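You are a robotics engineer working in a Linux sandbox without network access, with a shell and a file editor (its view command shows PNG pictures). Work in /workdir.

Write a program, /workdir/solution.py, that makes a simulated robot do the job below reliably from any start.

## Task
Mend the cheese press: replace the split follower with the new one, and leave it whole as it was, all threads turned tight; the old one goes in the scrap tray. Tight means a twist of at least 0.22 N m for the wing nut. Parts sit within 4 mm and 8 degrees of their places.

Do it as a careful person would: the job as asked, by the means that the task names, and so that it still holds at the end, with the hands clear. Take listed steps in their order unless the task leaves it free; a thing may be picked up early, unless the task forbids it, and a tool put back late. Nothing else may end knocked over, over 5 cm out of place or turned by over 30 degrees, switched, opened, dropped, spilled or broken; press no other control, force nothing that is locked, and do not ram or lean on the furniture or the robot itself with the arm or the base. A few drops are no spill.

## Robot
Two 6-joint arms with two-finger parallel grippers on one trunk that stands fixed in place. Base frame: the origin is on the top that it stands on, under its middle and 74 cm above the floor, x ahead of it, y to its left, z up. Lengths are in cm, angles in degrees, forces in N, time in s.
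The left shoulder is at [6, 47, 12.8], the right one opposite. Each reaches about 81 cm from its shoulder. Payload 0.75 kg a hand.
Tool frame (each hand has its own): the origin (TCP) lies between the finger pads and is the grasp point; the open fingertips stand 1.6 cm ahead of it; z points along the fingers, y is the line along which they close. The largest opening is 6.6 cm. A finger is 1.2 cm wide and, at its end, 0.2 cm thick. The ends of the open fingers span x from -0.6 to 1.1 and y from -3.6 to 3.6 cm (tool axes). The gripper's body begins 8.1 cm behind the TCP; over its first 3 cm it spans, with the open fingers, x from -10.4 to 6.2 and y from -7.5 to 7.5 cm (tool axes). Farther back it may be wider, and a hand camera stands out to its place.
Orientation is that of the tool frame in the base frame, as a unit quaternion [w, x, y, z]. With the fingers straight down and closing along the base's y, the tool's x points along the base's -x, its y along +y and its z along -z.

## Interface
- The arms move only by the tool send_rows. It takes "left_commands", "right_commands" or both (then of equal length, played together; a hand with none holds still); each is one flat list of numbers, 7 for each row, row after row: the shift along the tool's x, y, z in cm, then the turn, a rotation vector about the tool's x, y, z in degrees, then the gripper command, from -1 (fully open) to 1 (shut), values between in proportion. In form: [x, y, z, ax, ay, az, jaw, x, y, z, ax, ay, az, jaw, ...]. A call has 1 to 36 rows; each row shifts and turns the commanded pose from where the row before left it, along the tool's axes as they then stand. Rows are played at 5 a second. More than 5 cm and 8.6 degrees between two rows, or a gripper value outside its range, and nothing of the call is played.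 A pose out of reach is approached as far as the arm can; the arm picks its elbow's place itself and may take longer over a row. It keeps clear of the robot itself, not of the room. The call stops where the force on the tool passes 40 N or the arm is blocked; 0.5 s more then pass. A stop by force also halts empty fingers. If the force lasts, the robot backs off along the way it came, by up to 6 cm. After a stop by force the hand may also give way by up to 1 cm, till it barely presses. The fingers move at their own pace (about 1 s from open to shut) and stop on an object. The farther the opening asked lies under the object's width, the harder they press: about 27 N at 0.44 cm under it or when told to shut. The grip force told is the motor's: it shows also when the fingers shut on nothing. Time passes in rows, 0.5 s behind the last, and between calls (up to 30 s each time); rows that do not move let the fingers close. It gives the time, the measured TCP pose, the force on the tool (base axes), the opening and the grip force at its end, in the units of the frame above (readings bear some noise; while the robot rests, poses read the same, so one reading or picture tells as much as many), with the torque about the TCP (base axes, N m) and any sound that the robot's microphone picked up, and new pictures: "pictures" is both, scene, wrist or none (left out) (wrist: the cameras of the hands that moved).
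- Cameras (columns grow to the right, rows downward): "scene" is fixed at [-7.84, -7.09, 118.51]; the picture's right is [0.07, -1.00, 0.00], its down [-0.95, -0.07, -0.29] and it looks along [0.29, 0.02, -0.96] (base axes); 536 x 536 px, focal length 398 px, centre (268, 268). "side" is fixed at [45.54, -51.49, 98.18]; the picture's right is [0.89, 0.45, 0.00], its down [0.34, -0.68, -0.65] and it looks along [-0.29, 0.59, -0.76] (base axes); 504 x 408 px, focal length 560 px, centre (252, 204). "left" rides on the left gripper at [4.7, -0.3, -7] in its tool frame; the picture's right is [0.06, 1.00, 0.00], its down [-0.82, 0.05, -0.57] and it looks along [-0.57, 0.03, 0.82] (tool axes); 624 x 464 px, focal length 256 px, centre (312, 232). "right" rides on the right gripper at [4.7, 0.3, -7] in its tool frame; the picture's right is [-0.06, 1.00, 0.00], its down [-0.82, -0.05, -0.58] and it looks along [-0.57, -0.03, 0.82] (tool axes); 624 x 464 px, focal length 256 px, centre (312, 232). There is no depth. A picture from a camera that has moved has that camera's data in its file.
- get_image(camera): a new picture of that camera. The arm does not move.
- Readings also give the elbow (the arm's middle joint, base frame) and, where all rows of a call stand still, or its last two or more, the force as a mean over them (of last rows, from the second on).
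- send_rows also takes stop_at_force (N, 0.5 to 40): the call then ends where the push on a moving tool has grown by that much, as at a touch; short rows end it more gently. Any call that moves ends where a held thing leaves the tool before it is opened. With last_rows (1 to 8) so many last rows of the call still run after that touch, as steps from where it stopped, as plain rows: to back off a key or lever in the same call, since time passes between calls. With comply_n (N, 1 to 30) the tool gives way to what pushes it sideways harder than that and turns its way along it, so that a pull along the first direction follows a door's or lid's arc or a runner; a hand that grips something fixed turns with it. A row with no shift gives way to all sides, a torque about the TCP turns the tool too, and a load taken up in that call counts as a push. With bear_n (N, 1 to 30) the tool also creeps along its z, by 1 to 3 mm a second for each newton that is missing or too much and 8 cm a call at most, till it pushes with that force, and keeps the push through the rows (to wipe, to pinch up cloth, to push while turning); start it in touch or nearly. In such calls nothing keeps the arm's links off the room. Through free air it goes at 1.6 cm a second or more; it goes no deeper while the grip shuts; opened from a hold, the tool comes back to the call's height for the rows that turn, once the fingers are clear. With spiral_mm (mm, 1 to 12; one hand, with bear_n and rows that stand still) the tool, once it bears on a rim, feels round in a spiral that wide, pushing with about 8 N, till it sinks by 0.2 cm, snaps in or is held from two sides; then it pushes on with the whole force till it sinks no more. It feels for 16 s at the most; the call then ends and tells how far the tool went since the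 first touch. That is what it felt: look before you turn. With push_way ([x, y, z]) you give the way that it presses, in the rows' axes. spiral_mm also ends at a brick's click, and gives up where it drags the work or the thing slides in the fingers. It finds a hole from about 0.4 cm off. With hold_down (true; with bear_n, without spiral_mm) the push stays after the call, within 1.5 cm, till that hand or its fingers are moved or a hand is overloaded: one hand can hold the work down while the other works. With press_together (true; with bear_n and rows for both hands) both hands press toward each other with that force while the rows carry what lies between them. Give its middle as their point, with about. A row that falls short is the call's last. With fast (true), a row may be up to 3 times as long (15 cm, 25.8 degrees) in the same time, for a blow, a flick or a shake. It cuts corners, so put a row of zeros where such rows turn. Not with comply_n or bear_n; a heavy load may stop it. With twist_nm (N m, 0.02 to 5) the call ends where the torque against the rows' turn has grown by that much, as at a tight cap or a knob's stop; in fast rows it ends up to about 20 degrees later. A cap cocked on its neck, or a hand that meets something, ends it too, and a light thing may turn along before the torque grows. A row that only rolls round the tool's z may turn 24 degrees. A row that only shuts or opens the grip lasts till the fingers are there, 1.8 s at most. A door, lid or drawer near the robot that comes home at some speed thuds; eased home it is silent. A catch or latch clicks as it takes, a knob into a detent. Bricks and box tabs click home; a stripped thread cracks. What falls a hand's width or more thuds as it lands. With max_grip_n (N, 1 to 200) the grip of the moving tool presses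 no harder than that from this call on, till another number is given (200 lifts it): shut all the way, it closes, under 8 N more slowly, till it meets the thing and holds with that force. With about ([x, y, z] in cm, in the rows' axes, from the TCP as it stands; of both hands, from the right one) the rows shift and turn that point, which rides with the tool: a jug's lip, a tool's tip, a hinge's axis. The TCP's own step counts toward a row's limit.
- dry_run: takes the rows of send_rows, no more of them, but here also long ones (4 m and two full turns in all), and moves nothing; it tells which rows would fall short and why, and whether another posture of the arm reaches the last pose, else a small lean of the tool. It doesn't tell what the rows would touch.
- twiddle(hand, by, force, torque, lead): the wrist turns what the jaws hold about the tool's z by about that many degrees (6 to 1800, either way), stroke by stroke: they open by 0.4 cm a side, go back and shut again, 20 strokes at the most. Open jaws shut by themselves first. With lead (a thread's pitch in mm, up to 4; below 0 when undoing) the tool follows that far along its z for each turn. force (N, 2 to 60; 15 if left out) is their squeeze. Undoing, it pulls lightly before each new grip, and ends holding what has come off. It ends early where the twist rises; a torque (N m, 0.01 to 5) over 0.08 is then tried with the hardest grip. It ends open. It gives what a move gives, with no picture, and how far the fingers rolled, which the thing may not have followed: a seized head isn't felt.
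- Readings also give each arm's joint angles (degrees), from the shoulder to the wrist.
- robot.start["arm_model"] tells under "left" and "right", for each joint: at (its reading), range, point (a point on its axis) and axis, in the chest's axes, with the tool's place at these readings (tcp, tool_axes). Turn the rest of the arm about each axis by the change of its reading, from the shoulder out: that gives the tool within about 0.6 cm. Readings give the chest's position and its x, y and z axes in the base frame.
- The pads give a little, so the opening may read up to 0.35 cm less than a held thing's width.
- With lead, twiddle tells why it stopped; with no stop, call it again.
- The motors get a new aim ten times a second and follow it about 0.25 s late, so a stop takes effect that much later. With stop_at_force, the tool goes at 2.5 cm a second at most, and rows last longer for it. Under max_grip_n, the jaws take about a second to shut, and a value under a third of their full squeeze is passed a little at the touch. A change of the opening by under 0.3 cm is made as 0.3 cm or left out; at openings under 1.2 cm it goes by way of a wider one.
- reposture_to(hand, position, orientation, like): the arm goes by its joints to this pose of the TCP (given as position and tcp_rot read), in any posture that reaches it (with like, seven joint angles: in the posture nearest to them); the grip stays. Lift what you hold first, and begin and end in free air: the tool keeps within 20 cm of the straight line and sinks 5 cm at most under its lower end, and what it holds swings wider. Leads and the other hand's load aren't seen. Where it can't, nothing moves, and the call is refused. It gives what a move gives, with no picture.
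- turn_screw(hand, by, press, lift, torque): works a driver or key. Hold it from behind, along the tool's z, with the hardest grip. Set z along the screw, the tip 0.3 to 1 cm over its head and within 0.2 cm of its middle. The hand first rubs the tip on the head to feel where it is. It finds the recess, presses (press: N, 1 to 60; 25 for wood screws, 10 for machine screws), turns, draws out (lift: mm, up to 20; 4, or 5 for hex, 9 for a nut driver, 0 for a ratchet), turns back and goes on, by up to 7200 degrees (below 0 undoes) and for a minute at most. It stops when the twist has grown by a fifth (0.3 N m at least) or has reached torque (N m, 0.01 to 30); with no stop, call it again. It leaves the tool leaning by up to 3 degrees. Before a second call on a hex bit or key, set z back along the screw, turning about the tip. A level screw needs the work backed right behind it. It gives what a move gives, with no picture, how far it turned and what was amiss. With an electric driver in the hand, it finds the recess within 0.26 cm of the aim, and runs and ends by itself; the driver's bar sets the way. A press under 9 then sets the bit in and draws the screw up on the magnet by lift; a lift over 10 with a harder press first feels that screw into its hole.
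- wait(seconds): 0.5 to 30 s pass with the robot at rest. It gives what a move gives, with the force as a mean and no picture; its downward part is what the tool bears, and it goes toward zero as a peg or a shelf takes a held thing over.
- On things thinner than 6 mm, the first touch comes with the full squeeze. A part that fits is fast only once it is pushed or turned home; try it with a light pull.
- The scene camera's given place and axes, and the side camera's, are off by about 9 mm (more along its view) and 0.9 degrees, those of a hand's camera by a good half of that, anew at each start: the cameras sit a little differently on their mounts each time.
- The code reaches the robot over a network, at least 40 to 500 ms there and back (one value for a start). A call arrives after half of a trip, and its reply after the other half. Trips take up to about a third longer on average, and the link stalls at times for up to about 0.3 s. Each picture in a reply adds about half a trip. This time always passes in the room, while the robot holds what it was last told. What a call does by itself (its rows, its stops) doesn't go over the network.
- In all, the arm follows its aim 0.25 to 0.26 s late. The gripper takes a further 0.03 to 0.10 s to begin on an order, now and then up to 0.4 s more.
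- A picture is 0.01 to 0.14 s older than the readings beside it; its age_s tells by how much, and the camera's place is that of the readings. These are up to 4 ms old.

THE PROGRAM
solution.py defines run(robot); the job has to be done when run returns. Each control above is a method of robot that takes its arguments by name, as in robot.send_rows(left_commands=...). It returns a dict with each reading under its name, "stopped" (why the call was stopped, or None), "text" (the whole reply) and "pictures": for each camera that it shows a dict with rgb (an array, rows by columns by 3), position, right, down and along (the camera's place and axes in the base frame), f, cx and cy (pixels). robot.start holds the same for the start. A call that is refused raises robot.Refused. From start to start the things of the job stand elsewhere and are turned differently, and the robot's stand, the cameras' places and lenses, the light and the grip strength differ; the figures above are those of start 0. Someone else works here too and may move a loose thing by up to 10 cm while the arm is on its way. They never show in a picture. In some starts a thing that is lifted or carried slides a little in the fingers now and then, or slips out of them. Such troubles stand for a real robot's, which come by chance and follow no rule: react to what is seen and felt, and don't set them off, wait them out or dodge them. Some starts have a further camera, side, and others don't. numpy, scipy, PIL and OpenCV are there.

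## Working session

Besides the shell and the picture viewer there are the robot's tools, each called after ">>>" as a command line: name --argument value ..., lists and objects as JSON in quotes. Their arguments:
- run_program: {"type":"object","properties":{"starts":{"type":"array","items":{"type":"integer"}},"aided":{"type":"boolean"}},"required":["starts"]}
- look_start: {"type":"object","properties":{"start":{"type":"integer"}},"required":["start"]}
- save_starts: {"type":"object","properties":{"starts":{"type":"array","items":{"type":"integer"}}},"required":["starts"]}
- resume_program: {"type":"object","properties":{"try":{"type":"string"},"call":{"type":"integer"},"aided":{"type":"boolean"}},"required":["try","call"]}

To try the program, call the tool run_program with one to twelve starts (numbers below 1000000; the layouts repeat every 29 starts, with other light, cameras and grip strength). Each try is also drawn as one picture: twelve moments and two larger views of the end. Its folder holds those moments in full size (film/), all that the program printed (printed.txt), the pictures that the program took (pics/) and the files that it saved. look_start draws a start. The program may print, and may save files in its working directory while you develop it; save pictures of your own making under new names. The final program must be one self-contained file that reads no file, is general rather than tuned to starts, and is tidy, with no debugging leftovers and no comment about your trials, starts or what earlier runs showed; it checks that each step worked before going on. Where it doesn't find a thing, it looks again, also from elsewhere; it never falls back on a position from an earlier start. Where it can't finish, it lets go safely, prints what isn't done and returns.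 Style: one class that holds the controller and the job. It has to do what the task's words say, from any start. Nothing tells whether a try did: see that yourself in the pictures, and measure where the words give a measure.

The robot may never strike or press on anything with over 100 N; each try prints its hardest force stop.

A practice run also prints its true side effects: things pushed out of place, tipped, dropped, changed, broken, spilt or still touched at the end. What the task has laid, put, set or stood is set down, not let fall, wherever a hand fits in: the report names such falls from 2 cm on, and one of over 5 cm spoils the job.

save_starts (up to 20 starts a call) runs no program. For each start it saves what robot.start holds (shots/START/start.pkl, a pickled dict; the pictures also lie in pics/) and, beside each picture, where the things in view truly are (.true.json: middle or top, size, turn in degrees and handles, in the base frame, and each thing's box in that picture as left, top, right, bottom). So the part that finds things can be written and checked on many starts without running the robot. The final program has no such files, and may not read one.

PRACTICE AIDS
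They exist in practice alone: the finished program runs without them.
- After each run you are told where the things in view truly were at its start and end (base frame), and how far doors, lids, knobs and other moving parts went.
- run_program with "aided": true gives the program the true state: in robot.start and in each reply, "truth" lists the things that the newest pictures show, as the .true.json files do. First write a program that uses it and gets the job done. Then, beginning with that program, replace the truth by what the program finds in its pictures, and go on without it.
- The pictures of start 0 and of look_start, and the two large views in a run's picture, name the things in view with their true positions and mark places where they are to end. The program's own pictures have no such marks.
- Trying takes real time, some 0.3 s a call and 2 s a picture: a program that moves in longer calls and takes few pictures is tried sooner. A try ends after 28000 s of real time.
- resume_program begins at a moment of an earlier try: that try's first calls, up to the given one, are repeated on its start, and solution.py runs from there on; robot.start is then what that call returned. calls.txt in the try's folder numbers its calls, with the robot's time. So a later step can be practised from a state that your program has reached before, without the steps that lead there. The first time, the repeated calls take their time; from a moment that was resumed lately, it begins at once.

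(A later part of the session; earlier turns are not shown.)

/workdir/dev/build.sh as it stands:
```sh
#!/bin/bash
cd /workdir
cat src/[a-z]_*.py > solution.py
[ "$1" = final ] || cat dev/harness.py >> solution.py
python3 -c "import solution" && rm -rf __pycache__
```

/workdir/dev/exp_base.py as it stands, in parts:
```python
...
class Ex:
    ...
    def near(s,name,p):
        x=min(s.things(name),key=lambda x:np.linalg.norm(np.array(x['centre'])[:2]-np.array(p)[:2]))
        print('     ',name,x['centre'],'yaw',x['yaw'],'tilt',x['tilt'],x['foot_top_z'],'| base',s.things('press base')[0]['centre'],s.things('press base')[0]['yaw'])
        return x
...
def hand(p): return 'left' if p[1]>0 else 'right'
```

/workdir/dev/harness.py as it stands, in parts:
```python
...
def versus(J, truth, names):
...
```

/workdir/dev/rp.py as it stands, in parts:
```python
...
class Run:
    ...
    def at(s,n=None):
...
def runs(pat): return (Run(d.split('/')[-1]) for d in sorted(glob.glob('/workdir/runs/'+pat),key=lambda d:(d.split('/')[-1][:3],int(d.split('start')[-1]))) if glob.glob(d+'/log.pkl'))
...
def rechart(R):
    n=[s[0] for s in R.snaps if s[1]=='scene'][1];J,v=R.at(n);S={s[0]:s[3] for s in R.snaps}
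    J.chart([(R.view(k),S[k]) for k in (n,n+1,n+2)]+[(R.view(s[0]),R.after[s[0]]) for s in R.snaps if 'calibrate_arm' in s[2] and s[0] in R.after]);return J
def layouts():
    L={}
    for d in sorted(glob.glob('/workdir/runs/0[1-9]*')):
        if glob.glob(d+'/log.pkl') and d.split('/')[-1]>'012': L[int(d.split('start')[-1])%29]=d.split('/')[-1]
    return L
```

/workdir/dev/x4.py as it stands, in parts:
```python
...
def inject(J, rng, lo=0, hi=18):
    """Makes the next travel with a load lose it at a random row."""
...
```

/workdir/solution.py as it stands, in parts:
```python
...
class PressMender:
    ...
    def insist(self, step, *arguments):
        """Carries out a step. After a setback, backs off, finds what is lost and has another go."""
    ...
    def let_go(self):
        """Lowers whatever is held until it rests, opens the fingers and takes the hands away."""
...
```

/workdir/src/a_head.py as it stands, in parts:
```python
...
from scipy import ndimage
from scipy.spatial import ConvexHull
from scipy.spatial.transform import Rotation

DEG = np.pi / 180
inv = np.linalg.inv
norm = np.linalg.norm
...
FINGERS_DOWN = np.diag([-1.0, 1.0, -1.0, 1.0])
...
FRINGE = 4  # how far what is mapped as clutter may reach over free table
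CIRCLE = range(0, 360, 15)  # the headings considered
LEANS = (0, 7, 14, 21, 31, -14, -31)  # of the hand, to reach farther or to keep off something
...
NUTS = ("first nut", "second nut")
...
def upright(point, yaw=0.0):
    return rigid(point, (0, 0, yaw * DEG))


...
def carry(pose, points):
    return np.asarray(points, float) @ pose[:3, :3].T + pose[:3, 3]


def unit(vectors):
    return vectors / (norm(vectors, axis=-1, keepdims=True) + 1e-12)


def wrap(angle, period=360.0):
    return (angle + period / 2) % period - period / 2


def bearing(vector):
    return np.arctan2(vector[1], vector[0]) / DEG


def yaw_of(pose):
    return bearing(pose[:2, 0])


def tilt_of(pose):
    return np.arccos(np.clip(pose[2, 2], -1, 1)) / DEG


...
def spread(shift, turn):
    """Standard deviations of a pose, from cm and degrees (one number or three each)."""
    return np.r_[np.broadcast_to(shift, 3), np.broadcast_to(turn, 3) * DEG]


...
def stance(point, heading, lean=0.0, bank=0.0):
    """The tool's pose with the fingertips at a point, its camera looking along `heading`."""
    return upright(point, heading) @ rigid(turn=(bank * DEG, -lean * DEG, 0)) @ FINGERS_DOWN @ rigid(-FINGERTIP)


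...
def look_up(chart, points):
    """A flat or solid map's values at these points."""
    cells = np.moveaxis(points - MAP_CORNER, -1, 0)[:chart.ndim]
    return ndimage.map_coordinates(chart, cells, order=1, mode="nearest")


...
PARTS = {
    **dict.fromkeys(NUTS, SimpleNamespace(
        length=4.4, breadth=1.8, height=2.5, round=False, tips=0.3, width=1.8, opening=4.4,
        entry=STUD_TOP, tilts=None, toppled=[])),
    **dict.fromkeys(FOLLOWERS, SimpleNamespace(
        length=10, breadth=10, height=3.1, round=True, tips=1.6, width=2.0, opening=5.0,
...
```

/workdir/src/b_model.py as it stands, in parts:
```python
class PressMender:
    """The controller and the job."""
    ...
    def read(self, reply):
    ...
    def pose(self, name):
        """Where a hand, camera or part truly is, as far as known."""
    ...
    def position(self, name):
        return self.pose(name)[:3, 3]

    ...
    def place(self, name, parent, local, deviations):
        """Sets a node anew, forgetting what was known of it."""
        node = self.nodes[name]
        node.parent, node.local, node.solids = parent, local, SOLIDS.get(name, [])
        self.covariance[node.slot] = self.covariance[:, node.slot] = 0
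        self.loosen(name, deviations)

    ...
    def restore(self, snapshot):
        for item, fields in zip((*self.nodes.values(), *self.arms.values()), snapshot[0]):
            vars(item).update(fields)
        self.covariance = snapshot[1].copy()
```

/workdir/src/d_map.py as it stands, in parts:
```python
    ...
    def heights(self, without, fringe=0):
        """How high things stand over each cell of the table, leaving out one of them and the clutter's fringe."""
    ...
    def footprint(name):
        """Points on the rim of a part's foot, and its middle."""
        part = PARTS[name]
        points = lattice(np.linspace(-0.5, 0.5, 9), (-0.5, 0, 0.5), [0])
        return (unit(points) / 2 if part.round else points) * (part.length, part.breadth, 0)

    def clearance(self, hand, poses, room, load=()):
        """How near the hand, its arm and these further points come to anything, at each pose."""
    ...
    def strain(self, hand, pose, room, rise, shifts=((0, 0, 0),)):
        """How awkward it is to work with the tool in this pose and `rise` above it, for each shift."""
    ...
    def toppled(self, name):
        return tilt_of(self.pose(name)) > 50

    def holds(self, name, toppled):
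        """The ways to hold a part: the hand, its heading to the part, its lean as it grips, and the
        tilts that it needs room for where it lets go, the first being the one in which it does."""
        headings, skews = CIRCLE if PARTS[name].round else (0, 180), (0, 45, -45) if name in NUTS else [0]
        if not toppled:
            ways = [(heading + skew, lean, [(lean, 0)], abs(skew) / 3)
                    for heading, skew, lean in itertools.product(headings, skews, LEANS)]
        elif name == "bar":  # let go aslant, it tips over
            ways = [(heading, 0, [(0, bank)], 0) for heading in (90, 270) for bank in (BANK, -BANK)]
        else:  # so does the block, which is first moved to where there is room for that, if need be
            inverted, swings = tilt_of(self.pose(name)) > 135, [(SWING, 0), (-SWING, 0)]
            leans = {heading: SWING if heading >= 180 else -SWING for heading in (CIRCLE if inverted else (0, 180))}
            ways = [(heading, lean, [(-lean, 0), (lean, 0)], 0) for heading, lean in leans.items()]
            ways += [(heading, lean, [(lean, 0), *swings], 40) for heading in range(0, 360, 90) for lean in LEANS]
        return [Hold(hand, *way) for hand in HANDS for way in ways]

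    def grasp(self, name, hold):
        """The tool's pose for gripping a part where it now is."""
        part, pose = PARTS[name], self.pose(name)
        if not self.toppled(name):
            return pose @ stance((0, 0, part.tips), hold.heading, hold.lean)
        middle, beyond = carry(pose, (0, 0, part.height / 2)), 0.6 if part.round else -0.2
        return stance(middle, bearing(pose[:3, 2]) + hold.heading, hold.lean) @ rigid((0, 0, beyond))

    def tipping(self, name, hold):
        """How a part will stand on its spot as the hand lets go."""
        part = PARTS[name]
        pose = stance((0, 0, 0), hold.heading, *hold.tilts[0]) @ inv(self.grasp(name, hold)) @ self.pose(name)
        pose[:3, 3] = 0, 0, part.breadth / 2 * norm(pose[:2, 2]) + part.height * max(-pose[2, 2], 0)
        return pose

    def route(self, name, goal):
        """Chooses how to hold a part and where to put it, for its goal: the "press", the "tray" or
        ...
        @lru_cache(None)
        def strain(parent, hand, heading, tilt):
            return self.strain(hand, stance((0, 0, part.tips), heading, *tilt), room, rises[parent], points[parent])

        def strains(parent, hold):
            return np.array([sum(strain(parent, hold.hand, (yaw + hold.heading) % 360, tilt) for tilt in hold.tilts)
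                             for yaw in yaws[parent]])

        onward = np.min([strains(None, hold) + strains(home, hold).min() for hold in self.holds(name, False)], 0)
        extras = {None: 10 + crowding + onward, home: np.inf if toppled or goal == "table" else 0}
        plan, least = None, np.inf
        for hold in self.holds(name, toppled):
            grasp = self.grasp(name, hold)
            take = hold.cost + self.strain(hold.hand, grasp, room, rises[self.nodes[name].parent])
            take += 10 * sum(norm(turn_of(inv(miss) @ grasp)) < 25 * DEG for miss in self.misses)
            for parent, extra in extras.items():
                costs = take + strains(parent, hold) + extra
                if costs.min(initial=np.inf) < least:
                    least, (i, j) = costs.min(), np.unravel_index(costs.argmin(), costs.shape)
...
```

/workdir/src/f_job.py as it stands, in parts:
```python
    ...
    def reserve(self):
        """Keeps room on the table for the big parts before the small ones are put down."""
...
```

```bash
cd /workdir/dev; export OMP_NUM_THREADS=1; cat > st.py <<'E'
"""store the logged states before each take from the table"""
from rp import *
import re
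out=[];seen=set()
for R in reversed(list(runs('03[0-4]*'))):
    k=int(R.name.split('start')[-1])%29;txt=open(R.dir+'/printed.txt').read()
    if k in seen or 'is mended' not in txt: continue
    seen.add(k);done=set()
    for m in re.finditer(r'TAKE (\d+) ([a-z ]+) \(',txt):
        n,name=int(m.group(1)),m.group(2)
        s=[s for s in R.snaps if s[0]>n][0];J,_=R.at(s[0]) if 0 else (None,None)
        J=PressMender(SimpleNamespace(start=R.start));J.restore(s[3])
        if J.nodes[name].parent is None and not J.toppled(name) and (name not in done or name=='new follower'):
            done.add(name);out.append((k,name,R.start,s[3],*s[4:7]))
print(sorted(seen),len(out));pickle.dump(out,open('/tmp/states.pkl','wb'))
E
time python3 st.py
cat > nf.py <<'E'
"""share of random moves after which a part can't be taken"""
from rp import *
import multiprocessing as mp,os
cv2.setNumThreads(1)
exec(os.environ.get('X',''))
S=pickle.load(open('/tmp/states.pkl','rb'))
def load(s):
    k,name,start,snap,table,clutter,spots=s
    J=PressMender(SimpleNamespace(start=start));J.restore(snap);J.table,J.clutter,J.spots=table,clutter,dict(spots);return J,name
def one(s):
    J,name=load(s);rng=np.random.default_rng(s[0])
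    free=J.table&(J.heights(name)<.3);mg=ndimage.distance_transform_edt(free)
    sh=np.c_[unit(rng.normal(size=(300,2)))*rng.uniform(3,10,(300,1)),np.zeros(300)]
    rim=carry(J.pose(name),J.footprint(name));sh=sh[look_up(mg,sh[:,None]+rim).min(1)>2.2]
    if not len(sh): return s[0],name,0,0,0,[],J.position(name)
    room=J.room(name);c=np.min([h.cost+J.strain(h.hand,J.grasp(name,h),room,6,sh) for h in J.holds(name,False)],0)
    P=inv(J.pose('base'));bad=sh[np.isinf(c)]+J.position(name)
    return s[0],name,len(sh),np.isinf(c).mean(),(c>80).mean(),[(b[:2].round(),carry(P,b)[:2].round()) for b in bad[:2]],J.position(name)
if __name__=='__main__':
    with mp.Pool(2) as p: res=p.map(one,S,4)
    for r in sorted(res,key=lambda r:r[:2]):
        if r[3]>0.04: print(r[0],r[1],r[6][:2].round(),r[2],'%.2f %.2f'%r[3:5],*[f'{a}p{b}' for a,b in r[5]])
    for n in PARTS: print(n,'%.3f %.3f'%tuple(np.mean([r[3:5] for r in res if r[1]==n],0)))
    print('all %.3f'%np.mean([r[3] for r in res]))
E
time timeout 400 python3 nf.py
```

```text
[0, 1, 2, 3, 4, 5, 6, 7, 8, 9, 10, 11, 12, 13, 14, 15, 17, 19, 20, 21, 22, 23, 26, 27, 28] 154
0 bar [25. 39.] 64 0.08 0.08 [21. 48.]p[22. 19.] [22. 48.]p[22. 18.]
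3 bar [25. 39.] 147 0.17 0.18 [23. 45.]p[-12.  24.] [23. 45.]p[-11.  24.]
6 bar [28. 44.] 140 0.07 0.08 [22. 51.]p[33.  9.] [22. 45.]p[27.  7.]
7 bar [26. 46.] 111 0.32 0.32 [21. 47.]p[26. 11.] [22. 45.]p[25.  9.]
8 first nut [23. 55.] 150 0.14 0.19 [18. 60.]p[24. 32.] [18. 59.]p[24. 32.]
10 new follower [-17.  11.] 204 0.06 0.07 [-18.   1.]p[19. 22.] [-12.   2.]p[21. 15.]
14 first nut [37. 31.] 246 0.06 0.08 [40. 22.]p[ 32. -20.] [43. 25.]p[ 35. -23.]
15 bar [26. 44.] 148 0.21 0.22 [22. 47.]p[ 1. 27.] [23. 46.]p[ 2. 27.]
19 first nut [23. 55.] 195 0.14 0.15 [23. 63.]p[-26.  36.] [21. 64.]p[-28.  35.]
22 bar [26. 50.] 102 0.16 0.17 [21. 54.]p[25. 17.] [21. 54.]p[24. 17.]
28 bar [29. 44.] 131 0.09 0.09 [22. 48.]p[31.  4.] [23. 47.]p[31.  3.]
first nut 0.017 0.021
second nut 0.000 0.000
split follower 0.000 0.000
new follower 0.002 0.002
bar 0.045 0.052
block 0.002 0.002
all 0.011
real	0m12.952s
user	0m7.786s
sys	0m3.602s

real	0m54.351s
user	1m40.657s
sys	0m3.800s
```

```bash
cd /workdir/dev; export OMP_NUM_THREADS=1; cat > q.py <<'E'
from nf import *
for s in S:
    if s[0]==8: J,name=load(s);print(name,J.position(name))
s=[s for s in S if s[0]==8 and s[1]=='second nut'][0]
J,name=load(s);print(J.position('base'),yaw_of(J.pose('base')))
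J.nodes[name].local=J.pose('base')@inv(upright((9.8,20.6,0),26))@upright((3.3,31.3,0),89)
room=J.room(name)
def parts(hand,pose):
    w=carry(pose,(0,0,-20))-J.arms[hand].shoulder;az=bearing(w);lean=tilt_of(pose@FINGERS_DOWN)
    return J.clearance(hand,pose[None],room)[0],norm(w+(0,0,6)),abs(wrap(yaw_of(pose@FINGERS_DOWN)-az))+lean
o=[]
for hd in range(0,360,15):
  for lean in (0,7,14,21,31,-7,-14,-21,-31):
    for bank in (0,-10,10,-20,20):
      p=J.pose(name)@stance((0,0,.3),hd,lean,bank);o.append((J.strain('left',p,room,6)[0],hd,lean,bank,np.array(parts('left',p))))
o.sort(key=lambda x:(x[0],-x[4][0]))
for x in o[:25]: print(x)
print()
for x in [x for x in o if x[3]==0][:12]: print(x)
E
python3 q.py; python3 lq.py 036_start2009 493_left 498_left 502_left 504_left 2>&1 | tail -2; cat lq.py
```

```text
split follower [25.15  8.75 -0.01]
new follower [19.73 -2.51  0.  ]
block [13.65  6.13 -0.01]
bar [24.94 36.9   0.02]
first nut [23.16 54.85  0.  ]
second nut [29.14 48.84  0.  ]
[ 9.21 20.42 -0.  ] 24.623094236814186
(np.float64(69.87257451705534), 135, -7, 10, array([ 0.65, 22.34, 31.58]))
(np.float64(72.01059720186622), 135, -14, 10, array([ 0.71, 23.94, 33.43]))
(np.float64(137.99664783713015), 180, 0, 20, array([ 0.86, 23.46, 50.99]))
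(np.float64(140.50548959599314), 75, -14, -20, array([  1.2 ,  26.91, 107.79]))
(np.float64(143.8449283062999), 150, -14, 20, array([ 0.87, 24.31, 30.91]))
(np.float64(145.35583659817488), 165, -7, 20, array([ 0.69, 23.95, 38.78]))
(np.float64(145.4761949608333), 30, 7, -20, array([  0.81,  26.55, 150.24]))
(np.float64(147.03432730110896), 180, -7, 20, array([ 0.65, 25.19, 49.74]))
(np.float64(149.20158136279326), 195, 7, 20, array([ 0.59, 23.11, 67.7 ]))
(np.float64(154.52734958889565), 30, 0, -20, array([  0.53,  25.28, 144.91]))
(np.float64(155.84833783418287), 75, -7, -20, array([  0.62,  26.99, 109.49]))
(np.float64(162.1182914367601), 75, -21, -20, array([  0.69,  26.88, 107.9 ]))
(np.float64(164.46452722165378), 255, 21, 20, array([  0.62,  26.9 , 128.25]))
(np.float64(170.8258418765875), 150, -21, 20, array([ 0.45, 25.99, 36.18]))
(np.float64(inf), 300, 31, -10, array([  1.39,  25.5 , 192.28]))
(np.float64(inf), 315, 31, -20, array([  0.42,  25.99, 216.81]))
(np.float64(inf), 315, 21, -10, array([  0.35,  24.99, 189.06]))
(np.float64(inf), 15, 21, -20, array([  0.34,  28.68, 173.23]))
(np.float64(inf), 0, 21, -20, array([  0.32,  27.95, 182.5 ]))
(np.float64(inf), 270, 21, 20, array([  0.29,  27.97, 137.67]))
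(np.float64(inf), 60, -7, -20, array([  0.29,  26.25, 119.76]))
(np.float64(inf), 90, -31, -10, array([ 0.27, 26.44, 90.2 ]))
(np.float64(inf), 45, 0, -20, array([  0.25,  26.16, 134.2 ]))
(np.float64(inf), 195, 7, 10, array([ 0.23, 21.77, 50.68]))
(np.float64(inf), 0, 14, -20, array([  0.21,  26.33, 176.66]))

(np.float64(inf), 285, 31, 0, array([  0.11,  25.69, 170.45]))
(np.float64(inf), 300, 31, 0, array([  0.07,  27.16, 179.87]))
(np.float64(inf), 45, 0, 0, array([  0.  ,  21.85, 125.28]))
(np.float64(inf), 45, 7, 0, array([  0.  ,  23.  , 139.36]))
(np.float64(inf), 60, 7, 0, array([  0.  ,  22.64, 125.48]))
(np.float64(inf), 75, -31, 0, array([ 0.  , 22.06, 89.69]))
(np.float64(inf), 90, -7, 0, array([ 0.  , 22.41, 78.12]))
(np.float64(inf), 90, -14, 0, array([ 0.  , 22.84, 77.2 ]))
(np.float64(inf), 90, -21, 0, array([ 0.  , 23.33, 77.45]))
(np.float64(inf), 90, -31, 0, array([ 0.  , 24.14, 79.82]))
(np.float64(inf), 105, 0, 0, array([ 0.  , 22.15, 65.14]))
(np.float64(inf), 105, -7, 0, array([ 0.  , 22.96, 64.28]))
    ^^^^
ValueError: not enough values to unpack (expected 2, got 1)
"""lq.py cols run:call,call -> grid of the program's pictures by call number"""
import sys,glob,cv2,numpy as np
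ims=[]
for a in sys.argv[2:]:
    r,ks=a.split(':')
    for k in ks.split(','):
        f=glob.glob('/workdir/runs/%s/pics/%03d_*.png'%(r,int(k)))[0]
        im=cv2.resize(cv2.imread(f),(468,348));cv2.putText(im,f.split('/')[-1],(5,18),0,.55,(0,255,255),1);ims.append(im)
c=int(sys.argv[1]);ims+=[ims[0]*0]*(-len(ims)%c)
cv2.imwrite('/tmp/a.png',np.vstack([np.hstack(ims[i:i+c]) for i in range(0,len(ims),c)]))
```

```bash
cd /workdir; for d in runs/0[123]*; do if grep -q "slipped out" $d/printed.txt 2>/dev/null && ! grep -q "dropping\|^DROP" $d/printed.txt; then echo "== $d $(grep -c 'is mended' $d/printed.txt)"; grep -B3 -m1 "slipped out" $d/printed.txt | grep -v FIT | cut -c1-170; fi; done
```

```text
== runs/012_start38 0
  SETTLED [ 0.06 -0.08 -0.13] [-0.13  0.2   0.02]
206 t412 bring/take/grip l 2 [17.13 10.37 14.65] F [ 1.1 -2.8  0.3] Tz -0.02 w 4.64 
207 t415 bring/take/rise/move l 9 [17.16 10.32 17.81] F [ 1.7 -4.3  2.2] Tz 0.0 w 0.0 STOP stopped in row 9 (left hand): the held thing left the tool; the commanded pose 
!!!! Setback 207 the block slipped out of the fingers
== runs/013_start32 0
411 t679 bring/take/rise/move l 7 [27.52 35.82  3.75] F [ 0.9 -0.4 -2.8] Tz 0.1 w 3.13 
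413 t682 bring/put/reach/travel l 23 [27.51 35.76 21.28] F [ 0.1 -0.2  0.9] Tz 0.01 w 0.0 STOP stopped in row 8 (left hand): the held thing left the tool; the commanded p
!!!! Setback 413 the bar slipped out of the fingers
== runs/013_start38 0
  SEARCH 247 bring/take/search_nearby split follower 0.53  | split follower [ 0.79  0.12 -0.1 ] tilt 1.1/0 | base [ 0.79 -0.16 -0.05] y0.1
248 t497 bring/put/reach/travel r 33 [16.25  4.59 23.07] F [-0.2  2.6  1.8] Tz -0.08 w 0.0 STOP stopped in row 5 (right hand): the held thing left the tool; the commanded
!!!! Setback 248 the split follower slipped out of the fingers
== runs/016_start42 0
270 t579 bring/take/rise/move r 7 [28.66  4.47  4.48] F [ 3.6  7.5 -1.7] Tz -0.03 w 2.05 
271 t582 bring/put/reach/travel r 22 [23.43 -7.16 10.1 ] F [-1.1 -2.8 -1.2] Tz -0.04 w 0.0 STOP stopped in row 9 (right hand): the held thing left the tool; the commanded
!!!! Setback 271 the split follower slipped out of the fingers
== runs/016_start54 1
293 t580 bring/take/rise/move r 7 [ 22.2  -18.54   4.39] F [-0.2  0.9 -4.3] Tz 0.02 w 2.06 
294 t583 bring/put/reach/travel r 12 [20.19 -6.05  8.65] F [-1.4 -5.4 -2.3] Tz -0.01 w 0.0 STOP stopped in row 9 (right hand): the held thing left the tool; the commanded
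!!!! Setback 294 the new follower slipped out of the fingers
== runs/020_start32 1
331 t611 bring/take/rise/move l 7 [21.06 37.11  6.29] F [ 0.1  0.3 -2.6] Tz 0.03 w 4.64 
332 t614 put/insert/reach/travel l 20 [21.06 37.16 19.98] F [ 0.2 -0.1 -1.2] Tz 0.03 w 0.0 STOP stopped in row 7 (left hand): the held thing left the tool; the commanded 
!!!! Setback 332 the block slipped out of the fingers
== runs/020_start54 1
310 t668 bring/take/grip l 2 [18.28 -5.65  2.8 ] F [  2.7 -10.6  -0.8] Tz 0.0 w 2.06 
312 t672 bring/take/rise/move l 7 [18.34 -5.67  4.75] F [  2.9 -12.    2.2] Tz 0.03 w 0.0 STOP stopped in row 7 (left hand): the held thing left the tool; the commanded p
!!!! Setback 312 the new follower slipped out of the fingers
== runs/021_start104 0
313 t675 bring/take/rise/move l 7 [25.95 40.13  6.4 ] F [ 0.5 -0.7 -2.3] Tz -0.01 w 4.65 
314 t678 put/insert/reach/travel l 31 [25.92 40.22 14.75] F [ 0.2 -0.2  0.2] Tz -0.01 w 0.0 STOP stopped in row 4 (left hand): the held thing left the tool; the commanded
!!!! Setback 314 the block slipped out of the fingers
== runs/029_start114 1
267 t518 bring/take/grip r 2 [16.47  8.26 11.71] F [ -1.5 -10.4  -0.5] Tz 0.05 w 2.07 
269 t521 bring/take/rise/move r 10 [16.36  8.14 14.99] F [-0.6  2.  -1. ] Tz -0.05 w 0.0 STOP stopped in row 10 (right hand): the held thing left the tool; the commanded 
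!!!! Setback 269 the split follower slipped out of the fingers
== runs/031_start184 1
391 t829 bring/take/rise/move r 6 [ 30.11 -18.05   3.84] F [ 4.   4.7 -2.7] Tz -0.06 w 3.11 
392 t832 put/insert/reach/travel r 30 [ 30.07 -18.15  14.77] F [1.3 1.9 0.2] Tz -0.03 w 0.0 STOP stopped in row 5 (right hand): the held thing left the tool; the commande
!!!! Setback 392 the bar slipped out of the fingers
== runs/032_start1001 0
Setback: the block slipped out of the fingers.
== runs/033_start1001 1
316 t592 bring/take/grip l 2 [15.81  1.25  3.14] F [ 1.4 -6.9  0. ] Tz 0.03 w 2.04 
318 t595 bring/take/rise/move l 7 [15.79  1.21  5.15] F [-0.3  1.8 -0.2] Tz 0.02 w 0.0 STOP stopped in row 7 (left hand): the held thing left the tool; the commanded pose
!!!! Setback 318 the new follower slipped out of the fingers
== runs/033_start1013 0
  SEARCH 253 bring/take/search_nearby split follower 0.43  | split follower [ 0.61  0.   -0.03] | base [ 0.5  -0.13 -0.05] y-1.3
254 t535 bring/put/reach/travel r 30 [14.91  0.5  26.96] F [ 0.7 -0.3 -1. ] Tz 0.03 w 0.0 STOP stopped in row 8 (right hand): the held thing left the tool; the commanded 
!!!! Setback 254 the split follower slipped out of the fingers
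== runs/036_start2001 1
Setback: the split follower slipped out of the fingers.
== runs/036_start2006 1
Setback: the new follower slipped out of the fingers.
== runs/036_start2007 1
Setback: the split follower isn't seen where it should be.
Setback: the new follower slipped out of the fingers.
== runs/036_start2008 1
Setback: the bar slipped out of the fingers.
```

```bash
cd /workdir/dev; export OMP_NUM_THREADS=1; python3 - <<'E'
import re
p='/workdir/src/d_map.py';s=open(p).read()
old='''        onward = np.min([strains(None, hold) + strains(home, hold).min() for hold in self.holds(name, False)], 0)
        extras = {None: 10 + crowding + onward, home: np.inf if toppled or goal == "table" else 0}
'''
new='''        holds, near = self.holds(name, False), cdist(spots, spots) < ELBOW_ROOM
        onward = np.min([strains(None, hold) + strains(home, hold).min() for hold in holds], 0)
        narrow = np.isfinite(crowding) & (np.min([strains(None, hold) for hold in holds], 0) > 60)
        crowding += 100 * narrow @ (near / near.sum(0))
        extras = {None: 10 + crowding + onward, home: np.inf if toppled or goal == "table" else 0}
'''
assert old in s;s=s.replace(old,new)
old='''        headings, skews = CIRCLE if PARTS[name].round else (0, 180), (0, 45, -45) if name in NUTS else [0]
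'''
new='''        headings, skews = CIRCLE if PARTS[name].round else (0, 180), range(-45, 46, 15) if name in NUTS else [0]
'''
assert old in s;s=s.replace(old,new)
old="abs(skew) / 3)";new="15 * bool(skew))"
assert old in s;s=s.replace(old,new)
open(p,'w').write(s)
p='/workdir/src/a_head.py';s=open(p).read()
s=s.replace("from scipy.spatial import ConvexHull\n","from scipy.spatial import ConvexHull\nfrom scipy.spatial.distance import cdist\n")
s=s.replace("CIRCLE = range","ELBOW_ROOM = 8  # a part is best put down where a hand fits in this far all round\nCIRCLE = range")
open(p,'w').write(s)
E
cat > q.py <<'E'
from rp import *
import multiprocessing as mp,os
cv2.setNumThreads(1)
exec(os.environ.get('X',''))
by=layouts()
def risk(J,name):
    rng=np.random.default_rng(0);free=J.table&(J.heights(name)<.3);mg=ndimage.distance_transform_edt(free)
    sh=np.c_[unit(rng.normal(size=(200,2)))*rng.uniform(3,10,(200,1)),np.zeros(200)]
    rim=carry(J.pose(name),J.footprint(name));sh=sh[look_up(mg,sh[:,None]+rim).min(1)>1.9]
    if not len(sh): return 0
    room=J.room(name);return np.isinf(np.min([J.strain(h.hand,J.grasp(name,h),room,6,sh) for h in J.holds(name,False)],0)).mean()
def one(k):
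    R=Run(by[k]);J=rechart(R);J.spots={};t0=time.time();J.reserve();out=[]
    for name,goal in [*[(x,'table') for x in (*NUTS,'bar','block')],('split follower','tray'),*[(x,'press') for x in ('new follower','block','bar',*NUTS)]]:
        for _ in range(4):
            if J.nodes[name].parent is None and 'foll' not in name: out.append('%s(%d,%d)%.2f'%(name[:3],*J.position(name)[:2],risk(J,name)))
            p=J.route(name,goal)
            if not p: print(k,name,'NOPLAN',flush=True);return
            J.place(name,p.parent,p.local@J.tipping(name,p.hold),spread(.1,.1));J.spots.pop(name,None)
            if p.parent is None: out.append('%s:%s%d/m%.0f/s%.0f'%(name[:3],p.hold.hand[0],p.hold.lean,look_up(ndimage.distance_transform_edt(J.table&(J.heights(name)<.3)),carry(J.pose(name),J.footprint(name))).min(),J.strain(p.hold.hand,J.grasp(name,p.hold),J.room(name),4)[0]))
            if p.final: break
        else: out.append('LOOP')
    print(k,*out,'%.0fs'%(time.time()-t0),flush=True)
if __name__=='__main__':
    with mp.Pool(2) as p: p.map(one,[int(a) for a in sys.argv[1:]] or sorted(by),1)
E
timeout 400 python3 q.py 8 7 22 3 10 23
```

```text
7 fir:l0/m5/s1 sec:l0/m5/s0 bar:l0/m2/s0 blo:l0/m4/s2 spl:l0/m3/s0 blo(11,-5)0.00 bar(27,39)0.06 fir(-3,31)0.01 sec(27,15)0.00 61s
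8 fir:l0/m6/s0 sec:l0/m4/s0 bar:l0/m4/s0 blo:l0/m3/s1 spl:l0/m3/s0 blo(14,6)0.00 bar(25,37)0.00 fir(23,55)0.03 sec(29,49)0.00 66s
3 fir:l0/m6/s0 sec:l0/m5/s0 bar:l0/m4/s0 blo:l0/m4/s5 spl:l0/m6/s0 new:r0/m6/s0 blo(-4,18)0.00 bar(25,35)0.00 fir(24,54)0.08 sec(27,7)0.00 59s
22 fir:l0/m6/s0 sec:l0/m4/s0 bar:l0/m3/s0 blo:l0/m3/s1 spl:l14/m4/s6 blo(11,9)0.00 bar(28,44)0.10 fir(24,16)0.00 sec(28,20)0.00 67s
23 fir:l0/m6/s0 sec:l0/m6/s1 bar:l0/m5/s0 blo:l0/m5/s1 spl:l0/m4/s0 blo(-16,32)0.00 bar(26,32)0.00 fir(24,52)0.00 sec(-8,30)0.00 61s
10 fir:r0/m7/s0 sec:r0/m6/s0 bar:r0/m6/s0 blo:r0/m6/s1 spl:r0/m3/s1 new:l21/m2/s18 blo(-15,-15)0.00 bar(25,-23)0.00 fir(23,-37)0.00 sec(30,-30)0.00 66s
```

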